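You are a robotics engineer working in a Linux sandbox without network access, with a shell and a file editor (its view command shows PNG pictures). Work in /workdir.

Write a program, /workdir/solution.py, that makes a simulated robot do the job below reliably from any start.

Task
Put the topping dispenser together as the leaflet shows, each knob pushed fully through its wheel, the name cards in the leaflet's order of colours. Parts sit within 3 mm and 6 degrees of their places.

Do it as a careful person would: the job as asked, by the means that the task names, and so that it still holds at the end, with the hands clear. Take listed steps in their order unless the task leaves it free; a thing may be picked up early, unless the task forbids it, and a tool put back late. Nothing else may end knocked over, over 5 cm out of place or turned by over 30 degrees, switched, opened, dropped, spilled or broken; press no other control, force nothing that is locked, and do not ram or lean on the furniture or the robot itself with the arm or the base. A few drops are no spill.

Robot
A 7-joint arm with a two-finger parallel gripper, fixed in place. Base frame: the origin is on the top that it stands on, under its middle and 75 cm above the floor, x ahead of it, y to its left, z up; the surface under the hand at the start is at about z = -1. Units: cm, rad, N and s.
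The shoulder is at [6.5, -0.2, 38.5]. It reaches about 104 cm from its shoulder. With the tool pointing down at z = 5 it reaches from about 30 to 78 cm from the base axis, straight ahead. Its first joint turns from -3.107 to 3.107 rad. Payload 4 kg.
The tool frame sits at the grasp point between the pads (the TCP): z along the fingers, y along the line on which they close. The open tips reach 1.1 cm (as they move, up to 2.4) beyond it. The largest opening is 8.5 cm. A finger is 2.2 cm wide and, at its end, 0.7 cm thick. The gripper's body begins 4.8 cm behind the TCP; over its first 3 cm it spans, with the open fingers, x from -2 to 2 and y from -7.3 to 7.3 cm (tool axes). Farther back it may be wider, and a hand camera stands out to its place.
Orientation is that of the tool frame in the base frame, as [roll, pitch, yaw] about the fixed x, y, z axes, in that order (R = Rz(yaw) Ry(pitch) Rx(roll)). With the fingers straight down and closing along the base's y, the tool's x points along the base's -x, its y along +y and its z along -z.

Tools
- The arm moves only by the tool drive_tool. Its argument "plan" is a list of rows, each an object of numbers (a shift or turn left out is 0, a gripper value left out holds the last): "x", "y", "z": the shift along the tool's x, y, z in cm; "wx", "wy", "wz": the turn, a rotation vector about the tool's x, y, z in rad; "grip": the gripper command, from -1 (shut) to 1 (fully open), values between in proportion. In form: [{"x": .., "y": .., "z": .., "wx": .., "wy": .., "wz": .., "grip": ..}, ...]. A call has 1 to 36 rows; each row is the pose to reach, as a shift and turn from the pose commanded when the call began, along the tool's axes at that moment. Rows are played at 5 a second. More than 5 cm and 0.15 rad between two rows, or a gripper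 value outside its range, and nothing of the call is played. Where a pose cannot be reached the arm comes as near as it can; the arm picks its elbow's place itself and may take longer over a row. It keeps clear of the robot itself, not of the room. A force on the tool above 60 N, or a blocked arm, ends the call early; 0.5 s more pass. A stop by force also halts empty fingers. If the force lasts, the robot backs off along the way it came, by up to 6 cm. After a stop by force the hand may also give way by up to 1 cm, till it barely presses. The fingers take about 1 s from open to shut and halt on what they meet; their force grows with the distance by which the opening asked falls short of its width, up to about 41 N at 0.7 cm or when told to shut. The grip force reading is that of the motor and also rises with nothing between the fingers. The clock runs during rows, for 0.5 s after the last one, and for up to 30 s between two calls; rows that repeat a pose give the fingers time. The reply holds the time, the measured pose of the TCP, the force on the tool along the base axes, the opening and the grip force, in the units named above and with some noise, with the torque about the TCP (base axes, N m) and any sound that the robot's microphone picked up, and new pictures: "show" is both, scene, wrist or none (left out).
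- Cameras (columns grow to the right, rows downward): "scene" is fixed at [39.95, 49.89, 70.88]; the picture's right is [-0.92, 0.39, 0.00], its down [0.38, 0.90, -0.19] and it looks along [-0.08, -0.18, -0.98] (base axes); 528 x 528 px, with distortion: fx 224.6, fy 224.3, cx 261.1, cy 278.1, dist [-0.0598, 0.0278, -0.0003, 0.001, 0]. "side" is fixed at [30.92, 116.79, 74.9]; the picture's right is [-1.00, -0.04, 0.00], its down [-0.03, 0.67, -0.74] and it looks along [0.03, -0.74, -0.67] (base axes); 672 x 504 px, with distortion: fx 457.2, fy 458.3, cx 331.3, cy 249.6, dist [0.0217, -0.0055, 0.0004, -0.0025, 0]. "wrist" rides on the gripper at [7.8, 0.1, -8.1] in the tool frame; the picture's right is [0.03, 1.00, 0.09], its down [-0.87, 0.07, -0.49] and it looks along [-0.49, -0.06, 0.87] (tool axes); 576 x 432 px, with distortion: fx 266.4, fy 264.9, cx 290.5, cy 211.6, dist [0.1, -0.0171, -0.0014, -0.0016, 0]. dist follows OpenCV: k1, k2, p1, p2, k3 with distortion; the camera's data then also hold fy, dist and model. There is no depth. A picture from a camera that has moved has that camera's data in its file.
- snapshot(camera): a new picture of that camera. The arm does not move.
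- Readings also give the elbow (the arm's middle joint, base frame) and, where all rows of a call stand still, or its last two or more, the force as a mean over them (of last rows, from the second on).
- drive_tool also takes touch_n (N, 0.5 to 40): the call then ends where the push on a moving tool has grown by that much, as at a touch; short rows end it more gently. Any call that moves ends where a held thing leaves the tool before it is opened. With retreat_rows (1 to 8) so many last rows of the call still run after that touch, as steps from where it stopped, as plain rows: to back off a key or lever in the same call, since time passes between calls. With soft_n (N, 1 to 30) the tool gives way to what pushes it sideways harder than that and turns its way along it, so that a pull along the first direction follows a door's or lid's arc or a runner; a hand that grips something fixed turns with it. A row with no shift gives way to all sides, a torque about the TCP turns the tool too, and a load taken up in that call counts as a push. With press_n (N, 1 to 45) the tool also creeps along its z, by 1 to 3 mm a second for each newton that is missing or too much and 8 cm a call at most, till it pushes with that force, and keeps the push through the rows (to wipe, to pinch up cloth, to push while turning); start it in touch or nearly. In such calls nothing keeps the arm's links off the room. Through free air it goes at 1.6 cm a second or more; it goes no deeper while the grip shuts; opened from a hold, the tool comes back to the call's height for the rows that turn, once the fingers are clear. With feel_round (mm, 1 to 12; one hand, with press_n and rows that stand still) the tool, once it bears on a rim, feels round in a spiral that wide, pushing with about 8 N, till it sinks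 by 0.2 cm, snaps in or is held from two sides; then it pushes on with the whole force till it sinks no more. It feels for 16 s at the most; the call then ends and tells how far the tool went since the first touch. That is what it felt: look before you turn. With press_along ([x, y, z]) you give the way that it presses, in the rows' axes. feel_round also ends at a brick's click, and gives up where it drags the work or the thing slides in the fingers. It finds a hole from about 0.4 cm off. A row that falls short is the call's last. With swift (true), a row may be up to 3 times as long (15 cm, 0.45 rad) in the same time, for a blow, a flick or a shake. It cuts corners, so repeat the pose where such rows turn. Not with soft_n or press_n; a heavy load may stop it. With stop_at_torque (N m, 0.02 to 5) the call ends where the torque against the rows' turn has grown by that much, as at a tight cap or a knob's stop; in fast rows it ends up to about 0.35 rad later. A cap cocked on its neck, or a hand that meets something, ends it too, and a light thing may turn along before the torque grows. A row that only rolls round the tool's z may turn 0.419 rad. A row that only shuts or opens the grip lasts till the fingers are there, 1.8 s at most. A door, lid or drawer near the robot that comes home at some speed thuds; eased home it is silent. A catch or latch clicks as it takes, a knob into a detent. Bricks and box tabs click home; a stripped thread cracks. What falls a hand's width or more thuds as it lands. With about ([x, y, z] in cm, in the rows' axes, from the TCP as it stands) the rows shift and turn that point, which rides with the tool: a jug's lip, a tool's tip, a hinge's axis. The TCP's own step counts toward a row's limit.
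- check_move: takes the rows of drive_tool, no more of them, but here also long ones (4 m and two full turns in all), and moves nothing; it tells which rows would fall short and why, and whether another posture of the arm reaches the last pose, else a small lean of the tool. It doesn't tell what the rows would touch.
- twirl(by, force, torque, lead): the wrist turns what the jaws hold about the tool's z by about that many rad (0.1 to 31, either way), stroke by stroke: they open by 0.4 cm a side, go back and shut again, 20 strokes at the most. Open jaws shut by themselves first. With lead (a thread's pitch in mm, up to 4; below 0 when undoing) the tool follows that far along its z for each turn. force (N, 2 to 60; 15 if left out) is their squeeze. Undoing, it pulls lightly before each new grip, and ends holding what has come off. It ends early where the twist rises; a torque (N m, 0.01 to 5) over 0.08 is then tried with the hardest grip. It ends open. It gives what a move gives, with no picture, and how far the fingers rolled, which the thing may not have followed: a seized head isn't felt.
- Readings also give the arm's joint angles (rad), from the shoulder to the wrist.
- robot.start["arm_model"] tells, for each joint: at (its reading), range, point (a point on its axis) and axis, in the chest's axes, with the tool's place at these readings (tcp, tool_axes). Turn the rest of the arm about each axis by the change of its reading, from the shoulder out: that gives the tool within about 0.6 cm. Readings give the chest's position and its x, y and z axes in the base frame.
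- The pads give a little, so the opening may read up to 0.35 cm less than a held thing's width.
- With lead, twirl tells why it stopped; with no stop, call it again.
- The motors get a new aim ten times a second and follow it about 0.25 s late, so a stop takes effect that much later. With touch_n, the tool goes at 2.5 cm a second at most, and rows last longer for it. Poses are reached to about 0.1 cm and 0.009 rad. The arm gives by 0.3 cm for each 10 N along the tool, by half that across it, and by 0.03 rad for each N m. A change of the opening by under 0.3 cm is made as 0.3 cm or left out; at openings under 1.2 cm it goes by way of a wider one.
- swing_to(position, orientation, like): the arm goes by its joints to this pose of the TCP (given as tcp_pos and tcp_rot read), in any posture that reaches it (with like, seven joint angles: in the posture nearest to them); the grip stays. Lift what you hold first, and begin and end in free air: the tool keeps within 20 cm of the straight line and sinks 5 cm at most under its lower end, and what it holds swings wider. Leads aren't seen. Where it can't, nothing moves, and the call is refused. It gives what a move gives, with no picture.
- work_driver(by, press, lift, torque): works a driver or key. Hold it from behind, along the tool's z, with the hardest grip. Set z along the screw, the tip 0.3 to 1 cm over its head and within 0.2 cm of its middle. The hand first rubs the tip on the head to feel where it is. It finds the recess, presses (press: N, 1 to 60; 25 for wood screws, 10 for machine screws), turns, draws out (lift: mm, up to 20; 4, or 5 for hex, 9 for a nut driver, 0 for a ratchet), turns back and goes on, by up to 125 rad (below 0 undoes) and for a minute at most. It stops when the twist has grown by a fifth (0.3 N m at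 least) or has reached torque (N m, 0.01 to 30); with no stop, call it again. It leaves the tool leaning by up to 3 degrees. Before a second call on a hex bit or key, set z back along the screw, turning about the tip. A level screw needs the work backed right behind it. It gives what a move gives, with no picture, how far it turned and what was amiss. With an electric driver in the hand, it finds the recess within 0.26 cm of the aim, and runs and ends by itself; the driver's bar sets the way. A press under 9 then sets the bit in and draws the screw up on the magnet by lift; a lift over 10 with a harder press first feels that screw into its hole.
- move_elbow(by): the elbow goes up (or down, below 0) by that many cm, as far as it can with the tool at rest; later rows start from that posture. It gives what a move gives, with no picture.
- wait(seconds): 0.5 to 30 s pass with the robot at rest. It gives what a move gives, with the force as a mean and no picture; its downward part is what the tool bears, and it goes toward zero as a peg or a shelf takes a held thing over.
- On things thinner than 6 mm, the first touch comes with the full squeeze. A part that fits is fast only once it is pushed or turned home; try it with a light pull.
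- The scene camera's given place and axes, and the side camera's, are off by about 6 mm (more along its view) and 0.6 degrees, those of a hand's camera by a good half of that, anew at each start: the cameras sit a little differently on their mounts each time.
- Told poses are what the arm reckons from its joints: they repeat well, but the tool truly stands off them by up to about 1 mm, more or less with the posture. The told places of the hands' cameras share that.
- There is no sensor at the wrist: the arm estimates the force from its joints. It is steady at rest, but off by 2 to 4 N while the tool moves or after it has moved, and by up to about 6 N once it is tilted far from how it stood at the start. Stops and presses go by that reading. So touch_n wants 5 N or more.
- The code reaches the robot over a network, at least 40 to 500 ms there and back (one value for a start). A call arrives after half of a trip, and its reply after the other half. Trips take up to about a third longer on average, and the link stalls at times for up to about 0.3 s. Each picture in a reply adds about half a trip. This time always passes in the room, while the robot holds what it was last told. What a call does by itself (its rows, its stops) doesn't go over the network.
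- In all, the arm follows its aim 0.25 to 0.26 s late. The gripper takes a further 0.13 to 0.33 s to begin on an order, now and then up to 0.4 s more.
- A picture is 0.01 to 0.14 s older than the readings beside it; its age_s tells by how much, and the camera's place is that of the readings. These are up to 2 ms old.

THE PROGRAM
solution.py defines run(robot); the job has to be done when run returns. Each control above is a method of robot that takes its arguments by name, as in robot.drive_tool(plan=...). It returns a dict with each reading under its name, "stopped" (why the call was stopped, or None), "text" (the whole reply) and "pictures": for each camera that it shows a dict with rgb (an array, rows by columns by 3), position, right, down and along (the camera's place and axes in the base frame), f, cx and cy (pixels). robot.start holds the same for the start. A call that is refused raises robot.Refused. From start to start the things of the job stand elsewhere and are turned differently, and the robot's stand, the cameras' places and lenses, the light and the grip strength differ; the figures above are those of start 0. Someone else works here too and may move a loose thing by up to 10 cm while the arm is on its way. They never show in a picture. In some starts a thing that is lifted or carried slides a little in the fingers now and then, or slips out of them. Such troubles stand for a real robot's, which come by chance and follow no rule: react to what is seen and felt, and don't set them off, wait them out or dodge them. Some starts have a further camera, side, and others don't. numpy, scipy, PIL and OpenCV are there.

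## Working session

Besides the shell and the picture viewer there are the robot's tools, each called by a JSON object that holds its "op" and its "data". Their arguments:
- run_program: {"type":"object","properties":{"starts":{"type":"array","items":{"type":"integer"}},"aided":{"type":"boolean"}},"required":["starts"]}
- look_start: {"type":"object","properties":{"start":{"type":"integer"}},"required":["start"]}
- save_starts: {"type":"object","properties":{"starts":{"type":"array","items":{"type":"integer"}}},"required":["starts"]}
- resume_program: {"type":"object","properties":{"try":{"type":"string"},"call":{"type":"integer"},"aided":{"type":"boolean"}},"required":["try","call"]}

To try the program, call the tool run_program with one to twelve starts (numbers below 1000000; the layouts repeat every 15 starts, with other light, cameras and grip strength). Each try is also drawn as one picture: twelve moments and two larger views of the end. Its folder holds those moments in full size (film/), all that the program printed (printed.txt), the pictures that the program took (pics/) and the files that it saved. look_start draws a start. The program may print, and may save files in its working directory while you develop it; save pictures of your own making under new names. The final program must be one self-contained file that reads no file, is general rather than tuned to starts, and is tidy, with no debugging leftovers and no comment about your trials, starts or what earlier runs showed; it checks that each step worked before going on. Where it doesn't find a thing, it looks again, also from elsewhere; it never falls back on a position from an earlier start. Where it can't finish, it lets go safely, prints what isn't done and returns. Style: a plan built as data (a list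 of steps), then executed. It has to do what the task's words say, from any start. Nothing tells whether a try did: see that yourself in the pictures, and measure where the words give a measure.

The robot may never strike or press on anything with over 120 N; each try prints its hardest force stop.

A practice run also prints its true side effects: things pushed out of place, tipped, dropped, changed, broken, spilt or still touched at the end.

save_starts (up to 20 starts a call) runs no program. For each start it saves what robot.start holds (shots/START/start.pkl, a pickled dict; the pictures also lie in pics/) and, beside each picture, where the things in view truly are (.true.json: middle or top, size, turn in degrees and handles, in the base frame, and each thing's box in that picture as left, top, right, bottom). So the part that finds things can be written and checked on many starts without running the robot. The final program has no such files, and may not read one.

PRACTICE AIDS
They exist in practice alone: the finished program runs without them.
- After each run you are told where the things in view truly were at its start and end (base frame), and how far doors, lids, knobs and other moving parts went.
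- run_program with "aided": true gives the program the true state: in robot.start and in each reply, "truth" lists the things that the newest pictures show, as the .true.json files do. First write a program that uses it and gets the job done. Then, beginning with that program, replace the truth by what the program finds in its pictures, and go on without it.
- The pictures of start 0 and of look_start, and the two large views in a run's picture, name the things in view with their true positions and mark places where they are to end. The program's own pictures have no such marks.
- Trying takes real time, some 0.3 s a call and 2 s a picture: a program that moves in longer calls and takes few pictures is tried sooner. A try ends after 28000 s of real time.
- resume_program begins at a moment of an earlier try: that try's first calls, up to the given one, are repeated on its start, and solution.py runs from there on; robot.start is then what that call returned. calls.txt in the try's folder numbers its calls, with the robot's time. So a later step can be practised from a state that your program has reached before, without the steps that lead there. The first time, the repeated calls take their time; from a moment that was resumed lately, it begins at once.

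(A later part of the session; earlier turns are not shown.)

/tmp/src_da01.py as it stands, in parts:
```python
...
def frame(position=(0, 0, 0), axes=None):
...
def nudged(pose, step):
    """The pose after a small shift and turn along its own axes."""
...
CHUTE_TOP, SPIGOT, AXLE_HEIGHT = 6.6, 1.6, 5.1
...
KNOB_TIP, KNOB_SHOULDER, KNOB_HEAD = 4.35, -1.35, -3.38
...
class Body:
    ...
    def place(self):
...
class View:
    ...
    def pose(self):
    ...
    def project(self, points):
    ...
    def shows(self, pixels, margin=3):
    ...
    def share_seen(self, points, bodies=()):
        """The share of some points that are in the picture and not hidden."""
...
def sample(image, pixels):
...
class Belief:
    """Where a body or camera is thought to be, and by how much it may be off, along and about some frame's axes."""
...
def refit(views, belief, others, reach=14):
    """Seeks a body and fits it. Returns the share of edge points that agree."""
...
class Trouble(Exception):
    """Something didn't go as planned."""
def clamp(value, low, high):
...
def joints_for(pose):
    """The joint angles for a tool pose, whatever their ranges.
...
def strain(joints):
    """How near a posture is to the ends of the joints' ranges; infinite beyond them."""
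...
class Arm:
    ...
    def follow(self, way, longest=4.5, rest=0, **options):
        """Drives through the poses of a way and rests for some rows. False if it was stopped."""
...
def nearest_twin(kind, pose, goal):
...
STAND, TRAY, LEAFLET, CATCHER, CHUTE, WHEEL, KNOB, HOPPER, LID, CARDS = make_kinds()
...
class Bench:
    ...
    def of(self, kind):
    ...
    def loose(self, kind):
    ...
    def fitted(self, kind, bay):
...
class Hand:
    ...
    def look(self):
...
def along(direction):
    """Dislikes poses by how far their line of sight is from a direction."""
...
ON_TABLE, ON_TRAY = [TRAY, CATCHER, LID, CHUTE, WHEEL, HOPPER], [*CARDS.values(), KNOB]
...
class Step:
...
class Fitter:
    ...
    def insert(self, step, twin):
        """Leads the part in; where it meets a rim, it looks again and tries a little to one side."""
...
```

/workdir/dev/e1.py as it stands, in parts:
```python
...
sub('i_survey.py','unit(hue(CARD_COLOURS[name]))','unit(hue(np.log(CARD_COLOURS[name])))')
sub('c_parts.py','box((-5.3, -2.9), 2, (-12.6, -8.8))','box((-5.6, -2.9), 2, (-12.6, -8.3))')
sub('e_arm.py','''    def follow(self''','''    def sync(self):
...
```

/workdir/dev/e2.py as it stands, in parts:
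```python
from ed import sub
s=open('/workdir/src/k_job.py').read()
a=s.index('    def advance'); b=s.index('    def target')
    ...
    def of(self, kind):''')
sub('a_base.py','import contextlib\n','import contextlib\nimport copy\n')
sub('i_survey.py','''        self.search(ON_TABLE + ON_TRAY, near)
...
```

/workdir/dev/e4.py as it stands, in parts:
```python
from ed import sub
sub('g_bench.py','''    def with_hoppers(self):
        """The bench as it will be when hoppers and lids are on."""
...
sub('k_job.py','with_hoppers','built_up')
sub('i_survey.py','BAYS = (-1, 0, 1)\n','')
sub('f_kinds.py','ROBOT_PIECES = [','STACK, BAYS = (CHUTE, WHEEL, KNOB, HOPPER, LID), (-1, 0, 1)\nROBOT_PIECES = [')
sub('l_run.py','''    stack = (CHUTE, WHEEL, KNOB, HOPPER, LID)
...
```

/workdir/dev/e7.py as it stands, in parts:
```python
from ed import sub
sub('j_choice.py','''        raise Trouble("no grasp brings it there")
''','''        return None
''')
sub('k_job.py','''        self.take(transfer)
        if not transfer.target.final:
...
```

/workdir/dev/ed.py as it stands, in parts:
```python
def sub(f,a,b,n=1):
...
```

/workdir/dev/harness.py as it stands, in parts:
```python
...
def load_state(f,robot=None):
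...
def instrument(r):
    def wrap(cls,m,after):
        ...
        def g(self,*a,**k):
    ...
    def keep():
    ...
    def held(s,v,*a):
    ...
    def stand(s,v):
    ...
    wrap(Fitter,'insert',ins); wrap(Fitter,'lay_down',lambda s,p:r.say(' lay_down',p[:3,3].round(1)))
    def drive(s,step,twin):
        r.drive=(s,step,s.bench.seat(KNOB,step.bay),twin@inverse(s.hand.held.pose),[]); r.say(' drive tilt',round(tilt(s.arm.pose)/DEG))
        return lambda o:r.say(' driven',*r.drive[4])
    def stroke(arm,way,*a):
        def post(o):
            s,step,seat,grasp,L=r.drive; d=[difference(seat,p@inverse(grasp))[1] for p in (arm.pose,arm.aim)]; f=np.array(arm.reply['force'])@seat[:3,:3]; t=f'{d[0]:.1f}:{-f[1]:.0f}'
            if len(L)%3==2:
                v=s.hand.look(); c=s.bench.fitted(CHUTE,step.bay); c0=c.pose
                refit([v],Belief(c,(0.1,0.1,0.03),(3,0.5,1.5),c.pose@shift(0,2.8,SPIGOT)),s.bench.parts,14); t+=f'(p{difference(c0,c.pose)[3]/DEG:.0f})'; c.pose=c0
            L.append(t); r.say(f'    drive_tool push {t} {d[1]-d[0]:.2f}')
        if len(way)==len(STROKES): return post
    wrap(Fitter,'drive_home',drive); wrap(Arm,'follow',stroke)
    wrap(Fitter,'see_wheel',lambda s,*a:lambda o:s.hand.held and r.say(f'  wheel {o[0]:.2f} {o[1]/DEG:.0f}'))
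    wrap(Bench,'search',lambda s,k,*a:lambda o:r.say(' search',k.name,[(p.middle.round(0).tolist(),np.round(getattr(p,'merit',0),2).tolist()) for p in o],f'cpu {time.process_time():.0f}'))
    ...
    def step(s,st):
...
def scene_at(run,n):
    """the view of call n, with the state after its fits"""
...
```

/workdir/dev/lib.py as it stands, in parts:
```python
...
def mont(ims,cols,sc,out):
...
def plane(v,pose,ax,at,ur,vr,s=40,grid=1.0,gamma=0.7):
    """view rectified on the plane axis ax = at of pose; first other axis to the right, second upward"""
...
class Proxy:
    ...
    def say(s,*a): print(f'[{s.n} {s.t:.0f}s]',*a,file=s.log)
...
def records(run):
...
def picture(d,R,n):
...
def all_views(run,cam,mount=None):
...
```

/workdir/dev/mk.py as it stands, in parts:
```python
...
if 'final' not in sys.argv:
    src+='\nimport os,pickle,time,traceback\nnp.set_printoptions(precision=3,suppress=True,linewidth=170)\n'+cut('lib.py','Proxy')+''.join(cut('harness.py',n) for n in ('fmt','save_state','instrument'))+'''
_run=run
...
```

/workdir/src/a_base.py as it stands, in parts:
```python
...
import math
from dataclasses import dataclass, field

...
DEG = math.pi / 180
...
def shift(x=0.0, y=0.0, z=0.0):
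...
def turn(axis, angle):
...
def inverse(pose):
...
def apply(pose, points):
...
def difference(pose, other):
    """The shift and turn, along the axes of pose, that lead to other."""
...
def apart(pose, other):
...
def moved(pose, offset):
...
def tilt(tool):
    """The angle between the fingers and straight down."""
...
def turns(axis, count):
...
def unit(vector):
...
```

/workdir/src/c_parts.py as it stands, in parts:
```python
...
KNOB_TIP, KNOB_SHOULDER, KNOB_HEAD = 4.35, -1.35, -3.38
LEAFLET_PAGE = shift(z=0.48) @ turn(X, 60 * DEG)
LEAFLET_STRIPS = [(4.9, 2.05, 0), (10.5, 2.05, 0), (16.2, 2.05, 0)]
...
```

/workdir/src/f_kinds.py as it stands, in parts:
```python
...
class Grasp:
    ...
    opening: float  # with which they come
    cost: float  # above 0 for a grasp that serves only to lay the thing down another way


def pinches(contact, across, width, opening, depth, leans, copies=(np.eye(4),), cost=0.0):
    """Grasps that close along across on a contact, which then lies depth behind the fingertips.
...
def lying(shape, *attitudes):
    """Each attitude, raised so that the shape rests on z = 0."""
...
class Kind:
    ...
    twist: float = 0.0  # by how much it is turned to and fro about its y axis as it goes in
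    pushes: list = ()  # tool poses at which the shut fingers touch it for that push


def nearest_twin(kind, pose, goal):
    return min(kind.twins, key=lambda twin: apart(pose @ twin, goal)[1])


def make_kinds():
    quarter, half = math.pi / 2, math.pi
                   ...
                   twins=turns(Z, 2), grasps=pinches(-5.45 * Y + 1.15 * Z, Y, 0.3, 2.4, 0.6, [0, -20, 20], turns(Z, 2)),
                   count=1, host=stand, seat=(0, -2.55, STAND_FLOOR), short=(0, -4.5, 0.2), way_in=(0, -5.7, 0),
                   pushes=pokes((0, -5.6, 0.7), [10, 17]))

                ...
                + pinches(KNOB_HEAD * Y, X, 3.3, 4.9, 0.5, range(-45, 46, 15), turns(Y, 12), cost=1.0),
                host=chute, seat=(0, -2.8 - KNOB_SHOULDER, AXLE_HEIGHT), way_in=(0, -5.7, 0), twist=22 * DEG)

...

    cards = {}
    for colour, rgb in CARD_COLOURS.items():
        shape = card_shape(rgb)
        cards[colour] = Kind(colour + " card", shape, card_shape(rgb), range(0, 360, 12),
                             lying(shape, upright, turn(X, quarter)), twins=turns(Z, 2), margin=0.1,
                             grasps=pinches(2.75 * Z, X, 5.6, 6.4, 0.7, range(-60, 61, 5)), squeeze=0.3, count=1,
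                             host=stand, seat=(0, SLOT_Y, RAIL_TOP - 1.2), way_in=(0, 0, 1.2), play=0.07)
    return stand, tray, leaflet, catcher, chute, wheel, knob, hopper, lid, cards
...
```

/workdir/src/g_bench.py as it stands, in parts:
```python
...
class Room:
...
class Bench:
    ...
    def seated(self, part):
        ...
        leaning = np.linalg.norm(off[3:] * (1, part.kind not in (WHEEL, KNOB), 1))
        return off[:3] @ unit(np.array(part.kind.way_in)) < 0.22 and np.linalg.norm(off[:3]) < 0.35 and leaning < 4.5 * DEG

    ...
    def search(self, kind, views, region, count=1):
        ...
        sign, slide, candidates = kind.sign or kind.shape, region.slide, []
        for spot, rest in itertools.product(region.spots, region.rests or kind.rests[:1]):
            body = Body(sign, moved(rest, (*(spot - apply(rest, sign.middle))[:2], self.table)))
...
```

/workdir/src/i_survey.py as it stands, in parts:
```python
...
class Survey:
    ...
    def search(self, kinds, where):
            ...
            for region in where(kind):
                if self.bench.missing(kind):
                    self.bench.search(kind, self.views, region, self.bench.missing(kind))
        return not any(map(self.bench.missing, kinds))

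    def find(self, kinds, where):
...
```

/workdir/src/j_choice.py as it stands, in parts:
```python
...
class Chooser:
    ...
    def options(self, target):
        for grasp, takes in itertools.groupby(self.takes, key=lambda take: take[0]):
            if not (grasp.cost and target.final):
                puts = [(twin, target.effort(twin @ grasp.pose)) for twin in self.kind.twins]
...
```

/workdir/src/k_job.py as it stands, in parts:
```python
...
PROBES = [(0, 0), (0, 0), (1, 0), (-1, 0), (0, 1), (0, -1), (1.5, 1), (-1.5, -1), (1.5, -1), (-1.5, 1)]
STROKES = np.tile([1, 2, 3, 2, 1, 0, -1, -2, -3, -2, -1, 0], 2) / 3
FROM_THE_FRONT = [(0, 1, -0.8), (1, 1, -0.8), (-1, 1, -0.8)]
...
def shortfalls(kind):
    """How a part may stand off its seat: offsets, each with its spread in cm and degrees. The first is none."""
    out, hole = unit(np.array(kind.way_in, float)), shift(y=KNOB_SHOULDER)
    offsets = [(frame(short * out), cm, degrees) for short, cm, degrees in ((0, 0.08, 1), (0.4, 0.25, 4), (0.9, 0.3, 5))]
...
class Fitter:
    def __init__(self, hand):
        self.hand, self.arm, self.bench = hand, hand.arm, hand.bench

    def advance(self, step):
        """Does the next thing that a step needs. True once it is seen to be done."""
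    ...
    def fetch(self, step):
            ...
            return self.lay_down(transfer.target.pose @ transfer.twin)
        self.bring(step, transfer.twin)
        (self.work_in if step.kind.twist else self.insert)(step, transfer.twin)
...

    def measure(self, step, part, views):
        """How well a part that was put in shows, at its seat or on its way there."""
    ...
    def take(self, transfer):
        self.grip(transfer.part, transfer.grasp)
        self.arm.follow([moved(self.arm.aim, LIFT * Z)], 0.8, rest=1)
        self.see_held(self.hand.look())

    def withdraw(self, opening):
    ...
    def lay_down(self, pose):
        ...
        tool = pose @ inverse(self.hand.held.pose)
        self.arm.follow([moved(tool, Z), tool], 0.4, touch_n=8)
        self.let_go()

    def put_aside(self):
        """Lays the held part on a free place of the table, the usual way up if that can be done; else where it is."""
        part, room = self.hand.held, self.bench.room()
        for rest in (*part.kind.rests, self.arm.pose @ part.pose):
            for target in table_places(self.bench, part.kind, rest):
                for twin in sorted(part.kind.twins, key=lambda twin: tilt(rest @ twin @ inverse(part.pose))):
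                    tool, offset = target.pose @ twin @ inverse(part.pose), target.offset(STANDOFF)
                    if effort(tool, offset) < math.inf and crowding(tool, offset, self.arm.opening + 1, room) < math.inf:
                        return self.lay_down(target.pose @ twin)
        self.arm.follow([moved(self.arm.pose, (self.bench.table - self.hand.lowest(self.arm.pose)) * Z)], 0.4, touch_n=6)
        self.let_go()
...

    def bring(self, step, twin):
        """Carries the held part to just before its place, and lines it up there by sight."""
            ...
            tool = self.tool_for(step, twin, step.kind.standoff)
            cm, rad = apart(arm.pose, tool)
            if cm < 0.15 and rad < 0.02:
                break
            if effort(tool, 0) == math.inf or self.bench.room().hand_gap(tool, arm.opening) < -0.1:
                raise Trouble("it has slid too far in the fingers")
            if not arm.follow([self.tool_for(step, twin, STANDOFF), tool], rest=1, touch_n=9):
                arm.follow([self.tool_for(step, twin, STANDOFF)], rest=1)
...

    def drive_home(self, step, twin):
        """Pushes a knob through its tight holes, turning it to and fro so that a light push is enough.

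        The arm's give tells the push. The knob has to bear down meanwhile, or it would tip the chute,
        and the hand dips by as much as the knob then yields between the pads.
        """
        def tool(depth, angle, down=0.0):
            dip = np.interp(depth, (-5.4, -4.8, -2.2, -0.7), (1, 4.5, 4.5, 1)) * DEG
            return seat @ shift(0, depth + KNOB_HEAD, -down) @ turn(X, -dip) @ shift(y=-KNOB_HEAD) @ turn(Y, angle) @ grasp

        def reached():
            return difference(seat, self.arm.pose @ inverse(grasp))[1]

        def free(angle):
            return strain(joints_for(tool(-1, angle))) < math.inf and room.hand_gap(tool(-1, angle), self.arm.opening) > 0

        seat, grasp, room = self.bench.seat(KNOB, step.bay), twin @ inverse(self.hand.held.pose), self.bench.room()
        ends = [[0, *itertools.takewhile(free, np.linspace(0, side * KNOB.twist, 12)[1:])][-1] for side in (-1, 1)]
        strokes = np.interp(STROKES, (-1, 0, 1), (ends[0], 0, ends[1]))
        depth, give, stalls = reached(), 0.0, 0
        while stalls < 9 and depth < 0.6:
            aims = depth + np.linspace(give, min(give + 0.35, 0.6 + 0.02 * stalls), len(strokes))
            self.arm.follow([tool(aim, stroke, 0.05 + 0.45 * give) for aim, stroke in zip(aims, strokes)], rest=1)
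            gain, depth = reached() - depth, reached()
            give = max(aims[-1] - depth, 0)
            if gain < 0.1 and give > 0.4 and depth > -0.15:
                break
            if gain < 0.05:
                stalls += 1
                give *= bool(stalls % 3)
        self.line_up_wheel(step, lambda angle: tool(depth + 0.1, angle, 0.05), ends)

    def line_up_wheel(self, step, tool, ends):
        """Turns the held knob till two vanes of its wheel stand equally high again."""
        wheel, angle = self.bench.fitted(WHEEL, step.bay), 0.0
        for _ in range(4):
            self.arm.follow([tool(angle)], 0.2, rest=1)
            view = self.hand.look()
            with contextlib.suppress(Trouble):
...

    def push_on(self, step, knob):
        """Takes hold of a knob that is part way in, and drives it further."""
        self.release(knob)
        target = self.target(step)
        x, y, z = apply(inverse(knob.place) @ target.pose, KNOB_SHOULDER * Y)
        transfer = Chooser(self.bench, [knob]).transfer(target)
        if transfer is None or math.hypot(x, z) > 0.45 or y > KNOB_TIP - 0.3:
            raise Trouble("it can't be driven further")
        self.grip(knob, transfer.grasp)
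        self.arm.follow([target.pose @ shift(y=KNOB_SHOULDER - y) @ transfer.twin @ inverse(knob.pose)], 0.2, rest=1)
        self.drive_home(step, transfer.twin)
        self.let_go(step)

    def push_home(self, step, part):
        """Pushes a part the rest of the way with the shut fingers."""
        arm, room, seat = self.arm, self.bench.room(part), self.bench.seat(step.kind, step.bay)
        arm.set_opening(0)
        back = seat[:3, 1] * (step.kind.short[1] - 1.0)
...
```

```bash
cd /workdir/dev; python - <<'E'
from ed import sub
import re
# catcher
sub('f_kinds.py','way_in=(0, -5.7, 0),\n                   pushes','way_in=(0, -5.7, 1.3),\n                   pushes')
sub('f_kinds.py','''    pushes: list = ()  # tool poses at which the shut fingers touch it for that push
''','''    pushes: list = ()  # tool poses at which the shut fingers touch it for that push
    slack: float = math.inf  # how far it may slide out of the fingers and still be put in

    @property
    def outward(self):
        """The axis of its seat along which it comes out."""
        return unit(np.array(self.way_in, float)).round()
''')
sub('g_bench.py','''        return off[:3] @ unit(np.array(part.kind.way_in)) < 0.22 and np.linalg.norm(off[:3]) < 0.35 and leaning < 4.5 * DEG''',
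 '''        return off[:3] @ part.kind.outward < 0.24 and np.linalg.norm(off[:3]) < 0.35 and leaning < 4.5 * DEG''')
sub('k_job.py','out, hole = unit(np.array(kind.way_in, float)), shift','out, hole = kind.outward, shift')
sub('f_kinds.py','way_in=(0, -5.7, 0), twist=22 * DEG)','way_in=(0, -5.7, 0), twist=22 * DEG,\n                slack=0.17)')
# cards
sub('f_kinds.py','''    cards = {}
''','''    cards, either_end = {}, [upright, shift(z=3.4) @ turn(X, half)]
''')
sub('f_kinds.py','''twins=turns(Z, 2), margin=0.1,
                             grasps=pinches(2.75 * Z, X, 5.6, 6.4, 0.7, range(-60, 61, 5)), squeeze=0.3, count=1,
                             host=stand,''','''twins=both(turns(Z, 2), either_end),
                             grasps=pinches(2.75 * Z, X, 5.6, 6.4, 0.7, range(-60, 61, 5), either_end)
                             + pinches(1.2 * Z, X, 5.6, 6.8, -0.53, (-45, 45), either_end, cost=0.4),
                             margin=0.1, squeeze=0.3, count=1,
                             host=stand,''')
sub('f_kinds.py','''cost: float  # above 0 for a grasp''','''cost: float  # 0.5 or more for a grasp''')
sub('j_choice.py','if not (grasp.cost and target.final):','if grasp.cost < 0.5 or not target.final:')
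sub('a_base.py','from dataclasses import dataclass, field','from dataclasses import dataclass, field, replace')
# job
sub('k_job.py','''        self.hand, self.arm, self.bench = hand, hand.arm, hand.bench
''','''        self.hand, self.arm, self.bench = hand, hand.arm, hand.bench
        self.origins = {}  # where parts lay before they were taken
''')
sub('k_job.py','self.bring(step, transfer.twin)','self.bring(step, transfer.twin, transfer.grasp)')
sub('k_job.py','def bring(self, step, twin):','def bring(self, step, twin, grasp):')
sub('k_job.py','''            cm, rad = apart(arm.pose, tool)
            if cm < 0.15 and rad < 0.02:
                break
            if effort(tool, 0) == math.inf or self.bench.room().hand_gap(tool, arm.opening) < -0.1:
                raise Trouble("it has slid too far in the fingers")
''','''            if effort(tool, 0) == math.inf or self.bench.room().hand_gap(tool, arm.opening) < -0.1 \\
                    or difference(grasp.pose, inverse(hand.held.pose))[2] < -step.kind.slack:
                raise Trouble("it has slid too far in the fingers")
            cm, rad = apart(arm.pose, tool)
            if cm < 0.15 and rad < 0.02:
                break
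''')
sub('k_job.py','''        self.grip(transfer.part, transfer.grasp)
        self.arm.follow([moved(self.arm.aim, LIFT''','''        self.grip(transfer.part, transfer.grasp)
        if transfer.part.kind in ON_TRAY:
            self.origins = {transfer.part: [Target(self.arm.pose @ transfer.part.pose, 0.3 * Z, final=False)]}
        self.arm.follow([moved(self.arm.aim, LIFT''')
sub('k_job.py','self.arm.follow([moved(tool, Z), tool], 0.4, touch_n=8)','self.arm.follow([moved(tool, 1.7 * Z), tool], 0.4, touch_n=8)')
s=open('/workdir/src/k_job.py').read()
a=s.index('    def put_aside'); b=s.index("        self.arm.follow([moved(self.arm.pose, (self.bench.table")
s=s[:a]+'''    def put_aside(self):
        """Puts the held part back on the tray, or on a free place of the table; failing that, down where it is."""
        part, room = self.hand.held, self.bench.room()
        places = (table_places(self.bench, part.kind, rest) for rest in (*part.kind.rests, self.arm.pose @ part.pose))
        for target in itertools.chain(self.origins.get(part, ()), *places):
            for twin in sorted(part.kind.twins, key=lambda twin: tilt(target.pose @ twin @ inverse(part.pose))):
                tool, offset = target.pose @ twin @ inverse(part.pose), target.offset(STANDOFF)
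                if effort(tool, offset) < math.inf and crowding(tool, offset, self.arm.opening + 0.7, room) < math.inf:
                    return self.lay_down(target.pose @ twin)
'''+s[b:]
a=s.index('    def drive_home'); b=s.index('    def line_up_wheel')
s=s[:a]+'''    def drive_home(self, step, twin):
        """Pushes a knob through its tight holes, turning it to and fro so that a light push is enough.

        The arm's give tells the push. The knob has to bear down meanwhile, or it would tip the chute, and the hand
        dips by as much as the knob then yields between the pads. At the end it leans away, to keep off the chute.
        """
        def tool(depth, angle, dip=0.0, down=0.05):
            return (bench.stand.pose @ seat @ shift(0, depth + KNOB_HEAD, -down) @ turn(X, -dip * DEG)
                    @ shift(y=-KNOB_HEAD) @ turn(Y, angle) @ grasp)

        def reached():
            return difference(bench.stand.pose @ seat, arm.pose @ inverse(grasp))[1]

        def free(angle):
            return strain(joints_for(tool(-1, angle))) < math.inf and room.hand_gap(tool(-1, angle), arm.opening) > 0

        arm, bench, room, grasp = self.arm, self.bench, self.bench.room(), twin @ inverse(self.hand.held.pose)
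        seat = inverse(bench.stand.pose) @ bench.seat(KNOB, step.bay)
        ends = [[0, *itertools.takewhile(free, np.linspace(0, side * KNOB.twist, 12)[1:])][-1] for side in (-1, 1)]
        short, give, dip, extra, lean, stalls = -reached(), 0.0, 1.0, 0.0, 0.0, 0
        while stalls < 9 and reached() < 0.8:
            depth, strokes = reached(), STROKES[short > 0.3 or stalls % 2]
            gives = np.linspace(give, min(give + 0.35 * (lean < 5), 0.6 + 0.02 * stalls), len(strokes))
            dips = np.linspace(dip, np.interp(short, (0.2, 0.33, 0.9, 2.2), (-2, 3 + extra, 3 + extra, 4.5 + extra)), len(strokes))
            arm.follow([tool(depth + give, angle, dip, 0.05 + 0.45 * give + clamp(0.1 * (lean - 1.5), 0, 0.25))
                        for give, angle, dip in zip(gives, np.interp(strokes, (-1, 0, 1), (ends[0], 0, ends[1])), dips)], rest=1)
            gain = reached() - depth
            give, dip = max(gives[-1] - gain, 0), dips[-1]
            short, lean, kink = self.see_knob_and_chute(step)
            extra = clamp(extra + 0.5 * (kink - 2.5), 0, 5)
            if short < -0.05 or short < 0.12 + 0.02 * stalls and gain < 0.1 and give > 0.4:
                break
            if gain < 0.05:
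                stalls += 1
                give *= bool(stalls % 3)
        self.line_up_wheel(step, functools.partial(tool, reached() + 0.1, dip=dip), ends)

'''+s[b:]
a=s.index('    def push_on'); b=s.index('    def push_home')
s=s[:a]+'''    def push_on(self, step, knob):
        """Takes hold of a knob that is part way in, and drives it further."""
        bench, target, spin = self.bench, self.target(step), self.bench.off_seat(knob)[4]
        x, y, z = apply(inverse(knob.place) @ target.pose, KNOB_SHOULDER * Y)
        knob.pose, short = knob.pose @ shift(x, 0, z) @ turn(Y, -spin), y - KNOB_SHOULDER
        self.release(knob)
        transfer = Chooser(bench.without([bench.host(KNOB, step.bay)]), [knob]).transfer(target)
        if transfer is None or math.hypot(x, z) > 0.5 or y > KNOB_TIP - 0.3:
            bench.parts.remove(knob)
            raise Trouble("it can't be driven further")
        opening = clamp(transfer.grasp.width + short, transfer.grasp.width + 0.4, transfer.grasp.opening)
        self.grip(knob, replace(transfer.grasp, opening=opening))
        self.arm.follow([target.pose @ shift(y=-short) @ transfer.twin @ inverse(knob.pose)], 0.2, rest=1)
        self.drive_home(step, transfer.twin)
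        self.let_go(step)

'''+s[b:]
s=s.replace('''    def measure(self, step''','''    def see_knob_and_chute(self, step):
        """Follows the held knob and its chute as they yield to a push.

        Returns how far the knob is short of its seat, by how many degrees the chute leans back,
        and by how many the knob points above the chute's axle.
        """
        bench, view, knob = self.bench, self.hand.look(), self.hand.held
        chute = bench.host(KNOB, step.bay)
        with contextlib.suppress(Trouble):
            self.see_stand([view])
        bench.reseat(chute, 0.7 * bench.off_seat(chute))
        for belief in (Belief(chute, (0.1, 0.1, 0.03), (3, 0.5, 1.5), chute.pose @ shift(0, 2.8, SPIGOT)),
                       Belief(knob, (0.1, 0.005, 0.1), (2, 0.3, 1), shift(z=1.8))):
            if refit([view], belief, bench.parts) < 0.35:
                belief.thing.pose = belief.pose
        inside = inverse(bench.seat(KNOB, step.bay)) @ knob.place
        return -inside[1, 3], -bench.off_seat(chute)[3] / DEG, inside[2, 1] / DEG

    def measure(self, step''')
s=s.replace('STROKES = np.tile([1, 2, 3, 2, 1, 0, -1, -2, -3, -2, -1, 0], 2) / 3','STROKES = np.tile([1, 1, 0, -1, -1, 0], 4) / 3, np.tile([1, 2, 3, 2, 1, 0, -1, -2, -3, -2, -1, 0], 2) / 3  # short, full')
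s=s.replace('STROKES[short > 0.3 or stalls % 2]','STROKES[int(short > 0.3 or stalls % 2)]')
open('/workdir/src/k_job.py','w').write(s)
s=open('harness.py').read()
a=s.index('    def drive(s'); b=s.index("    wrap(Fitter,'see_wheel'")
s=s[:a]+'''    def drive(s,step,twin):
        r.drive=(s.bench.seat(KNOB,step.bay),twin@inverse(s.hand.held.pose),[]); r.say(' drive tilt',round(tilt(s.arm.pose)/DEG))
        return lambda o:r.say(' driven',*r.drive[2])
    def stroke(s,step):
        seat,grasp,L=r.drive; arm=s.arm; d=[difference(seat,p@inverse(grasp)) for p in (arm.pose,arm.aim)]; f=np.array(arm.reply['force'])@seat[:3,:3]
        def post(o):
            L.append(f'{o[0]:.{1+(o[0]<0.7)}f}/{o[1]:.0f}/{o[2]:.0f}'); r.say(f'    push arm {d[0][1]:.2f} short {o[0]:.2f} lean {o[1]:.1f} kink {o[2]:.1f} dip {-d[1][3]/DEG:.1f} F {-f[1]:.0f} give {d[1][1]-d[0][1]:.2f}'); keep()
        return post
    wrap(Fitter,'drive_home',drive); wrap(Fitter,'see_knob_and_chute',stroke)
'''+s[b:]
open('harness.py','w').write(s)
E
cat dry.py | head -50; python dry.py 038_start38 038_start41
```

```text
"""dry run of the choices"""
from harness import *
def dry(h,colours=('orange','purple','teal'),verbose=False):
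    B=h.bench; F=Fitter(h); out=[]; arm=h.arm
    def goto(p): h.route(p); arm.pose=arm.aim=p; arm.joints=joints_for(p)
    def at(p): arm.pose=arm.aim=p; arm.joints=joints_for(p)
    def take(t):
        tool=t.part.place@t.grasp.pose; arm.opening=t.grasp.opening; goto(backed(tool)); B.parts.remove(t.part); t.part.pose=inverse(t.grasp.pose); h.held=t.part; arm.opening=t.grasp.width; at(moved(tool,LIFT*Z))
        if verbose: out.append(f'{t.part.kind.name[:4]}{t.cost:.1f}')
    def put(pose,bay=None):
        p=h.held; tool=pose@inverse(p.pose); h.held=None; p.pose=pose; p.on=None; B.add(p,bay); at(backed(tool))
    def lay(pose): out.append('lay-'+h.held.kind.name); goto(moved(pose@inverse(h.held.pose),3*Z)); put(pose)
    F.take,F.lay_down=take,lay; F.bring=lambda st,tw:(goto(F.tool_for(st,tw,STANDOFF)),put(B.seat(st.kind,st.bay)@tw,st.bay)); F.insert=F.work_in=F.push_home=lambda *a:None; F.let_go=lambda *a:None; F.inspect=lambda *a:True
    for st in make_plan(colours):
        try:
            for _ in range(6):
                if F.advance(st): break
            else: out.append(f'LOOP {st}')
        except Trouble as t: out.append(f'FAIL {st} {t} {[p.middle[:2].round().tolist() for p in B.loose(st.kind)]}'); return out
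    return out
if __name__=='__main__':
    for run in sys.argv[1:]:
        h,S=load_state(f'/workdir/runs/{run}/mine/step0.pkl'); t=time.time(); print(run,h.bench.stand.pose[:2,3].round(),round(heading(h.bench.stand.pose)/DEG),*dry(h,verbose=True),f'{time.time()-t:.0f}s',flush=True)Traceback (most recent call last):
  File "/workdir/dev/dry.py", line 23, in <module>
    h,S=load_state(f'/workdir/runs/{run}/mine/step0.pkl'); t=time.time(); print(run,h.bench.stand.pose[:2,3].round(),round(heading(h.bench.stand.pose)/DEG),*dry(h,verbose=True),f'{time.time()-t:.0f}s',flush=True)
                                                                                                                                                             ~~~^^^^^^^^^^^^^^^^
  File "/workdir/dev/dry.py", line 17, in dry
    if F.advance(st): break
       ~~~~~~~~~^^^^
  File "/tmp/src_3b68.py", line 1695, in advance
    self.fetch(step)
    ~~~~~~~~~~^^^^^^
  File "/tmp/src_3b68.py", line 1724, in fetch
    self.bring(step, transfer.twin, transfer.grasp)
    ~~~~~~~~~~^^^^^^^^^^^^^^^^^^^^^^^^^^^^^^^^^^^^^
TypeError: dry.<locals>.<lambda>() takes 2 positional arguments but 3 were given
```

```bash
cd /workdir/dev; sed -i 's/F.bring=lambda st,tw:/F.bring=lambda st,tw,g:/' dry.py; python dry.py 038_start38 038_start41; python - <<E
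from harness import *
ims=[]
for run,n in (('038_start41',667),('038_start41',671),('038_start41',664),('038_start41',692)):
    d,R=records(run)
    while R[n][0]!='snapshot': n+=1
    ims.append(picture(d,R,n)['rgb'])
mont(ims,2,1,'a.png')
E
```

```text
038_start38 [24. 25.] 114 crum0.6 chut0.3 chut0.1 chut0.2 whee1.1 whee1.8 whee6.0 knob1.3 knob1.7 knob2.3 hopp0.2 hopp0.4 hopp0.7 lid0.0 lid0.3 lid1.7 oran3.8 purp3.2 teal2.0 7s
038_start41 [ 28. -21.] 27 crum0.5 chut0.2 chut0.1 chut0.2 whee0.8 whee0.9 whee1.1 knob1.1 knob1.5 knob1.9 hopp0.1 hopp0.1 hopp0.5 lid0.0 lid0.1 lid0.1 oran2.5 purp2.7 teal1.7 8s
```

View /workdir/v/a.png

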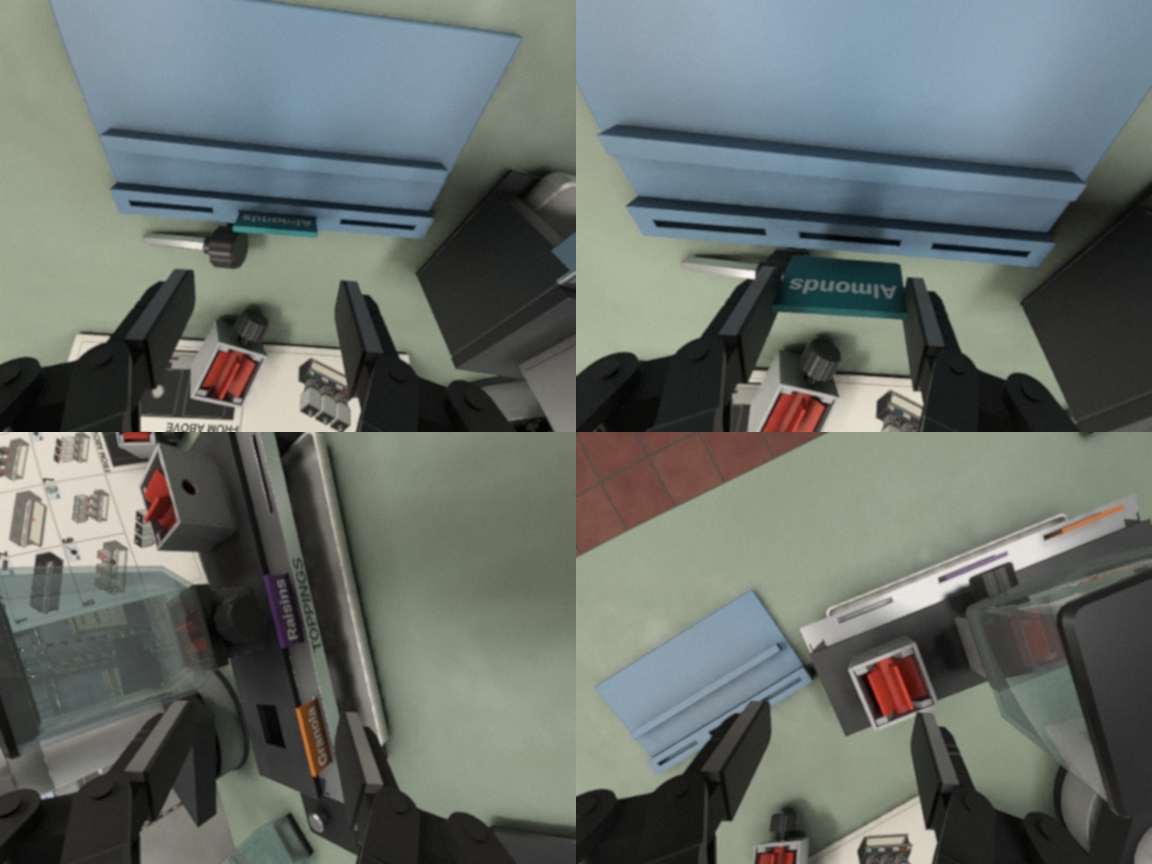

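```bash
cd /workdir/dev; python - <<E
from harness import *
ims=[]
for run in ('038_start40','038_start42'):
    d,R=records(run); h,S=load_state(d+'/mine/step0.pkl'); V=list(all_views(run,h.camera).values())
    for k in CARDS.values():
        c=h.bench.of(k)[0]
        for side in (np.eye(4),turn(Z,math.pi)):
            P=c.pose@side
            def good(v):
                e=apply(inverse(P),v.pose[:3,3]); return v.shows(v.project(c.corners)).all()*(v.n<480)*-unit(e)[1]/np.linalg.norm(e)*v.share_seen(c.corners)**3
            v=max(V,key=good); ims.append(plane(v,P,1,-0.2,(-3.2,3.2),(0,3.8),s=36,grid=1.0))
mont(ims,6,1,'a.png')
E
```

```text
(no output)
```

View /workdir/v/a.png

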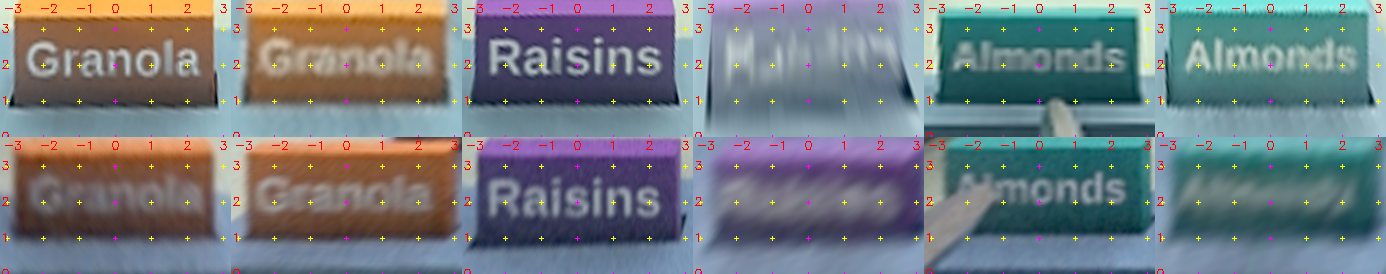

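```bash
cd /workdir/dev; python - <<'E'
from ed import sub
sub('f_kinds.py','''    cards, either_end = {}, [upright, shift(z=3.4) @ turn(X, half)]
''','''    cards = {}
''')
sub('f_kinds.py','''lying(shape, upright, turn(X, quarter)), twins=both(turns(Z, 2), either_end),
                             grasps=pinches(2.75 * Z, X, 5.6, 6.4, 0.7, range(-60, 61, 5), either_end)
                             + pinches(1.2 * Z, X, 5.6, 6.8, -0.53, (-45, 45), either_end, cost=0.4),
                             margin=0.1, squeeze=0.3, count=1,
''','''lying(shape, turn(X, quarter), upright), twins=turns(Z, 2), margin=0.1,
                             grasps=pinches(2.75 * Z, X, 5.6, 6.4, 0.7, range(-60, 61, 5))
                             + pinches(1.2 * Z, X, 5.6, 6.6, -0.53, (-45, 45), cost=0.4)
                             + pinches(1.7 * Z, X, 5.6, 6.6, 0.08, (-90, 90), cost=0.5), squeeze=0.3, count=1,
''')
sub('c_parts.py','''LEAFLET_PAGE =''','''CARD_NAME = np.array([[(x, 0, z) for x in np.linspace(-2.2, 2.2, 30)] for z in (2.0, 2.15, 2.3)])
LEAFLET_PAGE =''')
sub('i_survey.py','''                if self.bench.missing(kind):
                    self.bench.search(kind, self.views, region, self.bench.missing(kind))
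        return not any(map(self.bench.missing, kinds))
''','''                for part in self.bench.search(kind, self.views, region, self.bench.missing(kind)):
                    if kind in CARDS.values() and part.pose[2, 2] < 0.7:
                        self.read_card(part)
        return not any(map(self.bench.missing, kinds))

    def read_card(self, card):
        """Finds which way up a card that lies flat is: its light name is in its upper half."""
        def lightness(pose):
            return sum(sample(view.rgb, view.project(apply(pose, CARD_NAME) + 0.2 * Z)).mean() for view in views)

        self.glance(card.middle, 28, along(-Z))
        views = self.bench.best_views(self.views, card.middle, 3, 2)
        self.bench.settle(card, views, 0.02)
        card.pose = max(card.pose, card.pose @ shift(z=3.4) @ turn(Y, math.pi), key=lightness)
''')
sub('g_bench.py','''        for spot, rest in itertools.product(region.spots, region.rests or kind.rests[:1]):''','''        for spot, rest in itertools.product(region.spots if count else (), region.rests or kind.rests[:1]):''')
E
python dry.py 038_start40; python mk.py; cd ..; python -c "import solution"
```

```text
038_start40 [36. -6.] 56 crum0.7 chut0.3 chut0.2 chut0.2 whee1.0 whee1.5 whee2.1 knob1.1 knob1.5 knob2.7 hopp0.0 hopp0.3 hopp0.4 lid0.1 lid0.2 lid0.7 oran3.7 purp3.6 teal1.8 7s
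```

```bash
cd /workdir/dev; cat > mock.py <<'E'
from harness import *
class Mock:
    Refused=KeyError; n=0; t=0
    def __init__(s,run,n):
        d,R=records(run); s.pic=picture(d,R,n); s.h,S=load_state(f'{d}/mine/{n:03d}.pkl',s); s.reply=dict(S['reply'],stopped=None); s.pose=s.h.arm.pose; s.hand=s.h
    def say(s,*a): print(*a)
    def out(s): return dict(s.reply,tcp_pos=s.pose[:3,3],tcp_rot=Rotation.from_matrix(s.pose[:3,:3]).as_euler('xyz'),**{'joint angles':joints_for(s.pose)})
    def drive_tool(s,plan,**k):
        s.pose=nudged(s.pose,np.array([plan[-1].get(k,0) for k in ('x','y','z','wx','wy','wz')])); return s.out()
    def swing_to(s,position,orientation,like): s.pose=frame(position,Rotation.from_euler('xyz',orientation).as_matrix()); return s.out()
    def snapshot(s,camera): return dict(pictures=dict(wrist=s.pic))
E
mkdir -p /tmp/mk; cd /tmp/mk; python - <<E
import sys; sys.path.insert(0,'/workdir/dev')
from mock import *
m=Mock('038_start42',609); instrument(m); F=Fitter(m.h); st=Step(KNOB,1); tw=nearest_twin(KNOB,m.h.bench.seat(KNOB,1),m.h.arm.pose@m.h.held.pose)
F.drive_home(st,tw)
for run,n,bay in (('038_start42',625,1),('038_start41',253,-1),('038_start38',717,1),('038_start38',615,1)):
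    m=Mock(run,n); F=Fitter(m.h); F.grip=lambda k,g:(print(run,g.opening,tilt(k.place@g.pose)/DEG),1/0)
    try: F.push_on(Step(KNOB,bay),m.h.bench.fitted(KNOB,bay))
    except ZeroDivisionError: pass
m=Mock('038_start41',679); F=Fitter(m.h); h,_=scene_at('038_start41',667); F.origins={m.h.held:[Target(h.bench.of(m.h.held.kind)[0].pose,0.3*Z,final=False)]}; F.lay_down=lambda p:print(p[:3,3]); F.put_aside()
m=Mock('038_start38',573); F=Fitter(m.h); h,_=scene_at('038_start38',566); F.origins={m.h.held:[Target(h.bench.loose(KNOB)[0].pose,0.3*Z,final=False)]}; F.lay_down=lambda p:print(p[:3,3],h.bench.loose(KNOB)[0].pose[:3,3]); F.put_aside()
E
```

```text
 drive tilt 8
  stand 0.83 -0.00 -0.01 0.00 / 0.0 -0.0 0.1
    push arm -0.26 short 0.52 lean 1.0 kink 0.5 dip 3.0 F 4 give 0.00
  stand 0.83 -0.00 -0.00 0.00 / -0.0 0.0 0.0
    push arm 0.09 short 0.49 lean 1.5 kink 1.4 dip 3.0 F 4 give 0.00
  stand 0.83 -0.00 -0.00 0.00 / -0.0 0.0 0.0
    push arm 0.44 short 0.47 lean 1.8 kink 1.9 dip 3.0 F 4 give 0.00
  stand 0.83 -0.00 -0.00 0.00 / -0.0 0.0 0.0
    push arm 0.79 short 0.46 lean 1.8 kink 2.2 dip 3.0 F 4 give 0.00
  stand 0.83 -0.00 -0.00 -0.00 / 0.0 -0.0 0.0
    push arm 1.14 short 0.46 lean 1.8 kink 2.4 dip 3.0 F 4 give 0.00
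  stand 0.83 0.00 0.00 0.00 / -0.0 0.0 -0.0
  host 0.82 -0.01 0.18 -0.06 / 1.5 -0.1 0.1
  wheel 0.40 -8
 driven 0.52/1/0 0.49/2/1 0.47/2/2 0.46/2/2 0.46/2/2
038_start42 2.3809201816857612 4.255155843245339
038_start41 2.35 0.5901608175195378
038_start38 2.35 0.31809593907469624
038_start38 3.1 27.698406837215316
[56.443 -6.619 -0.441]
[38.806 57.999  2.145] [38.806 57.999  2.145]
```

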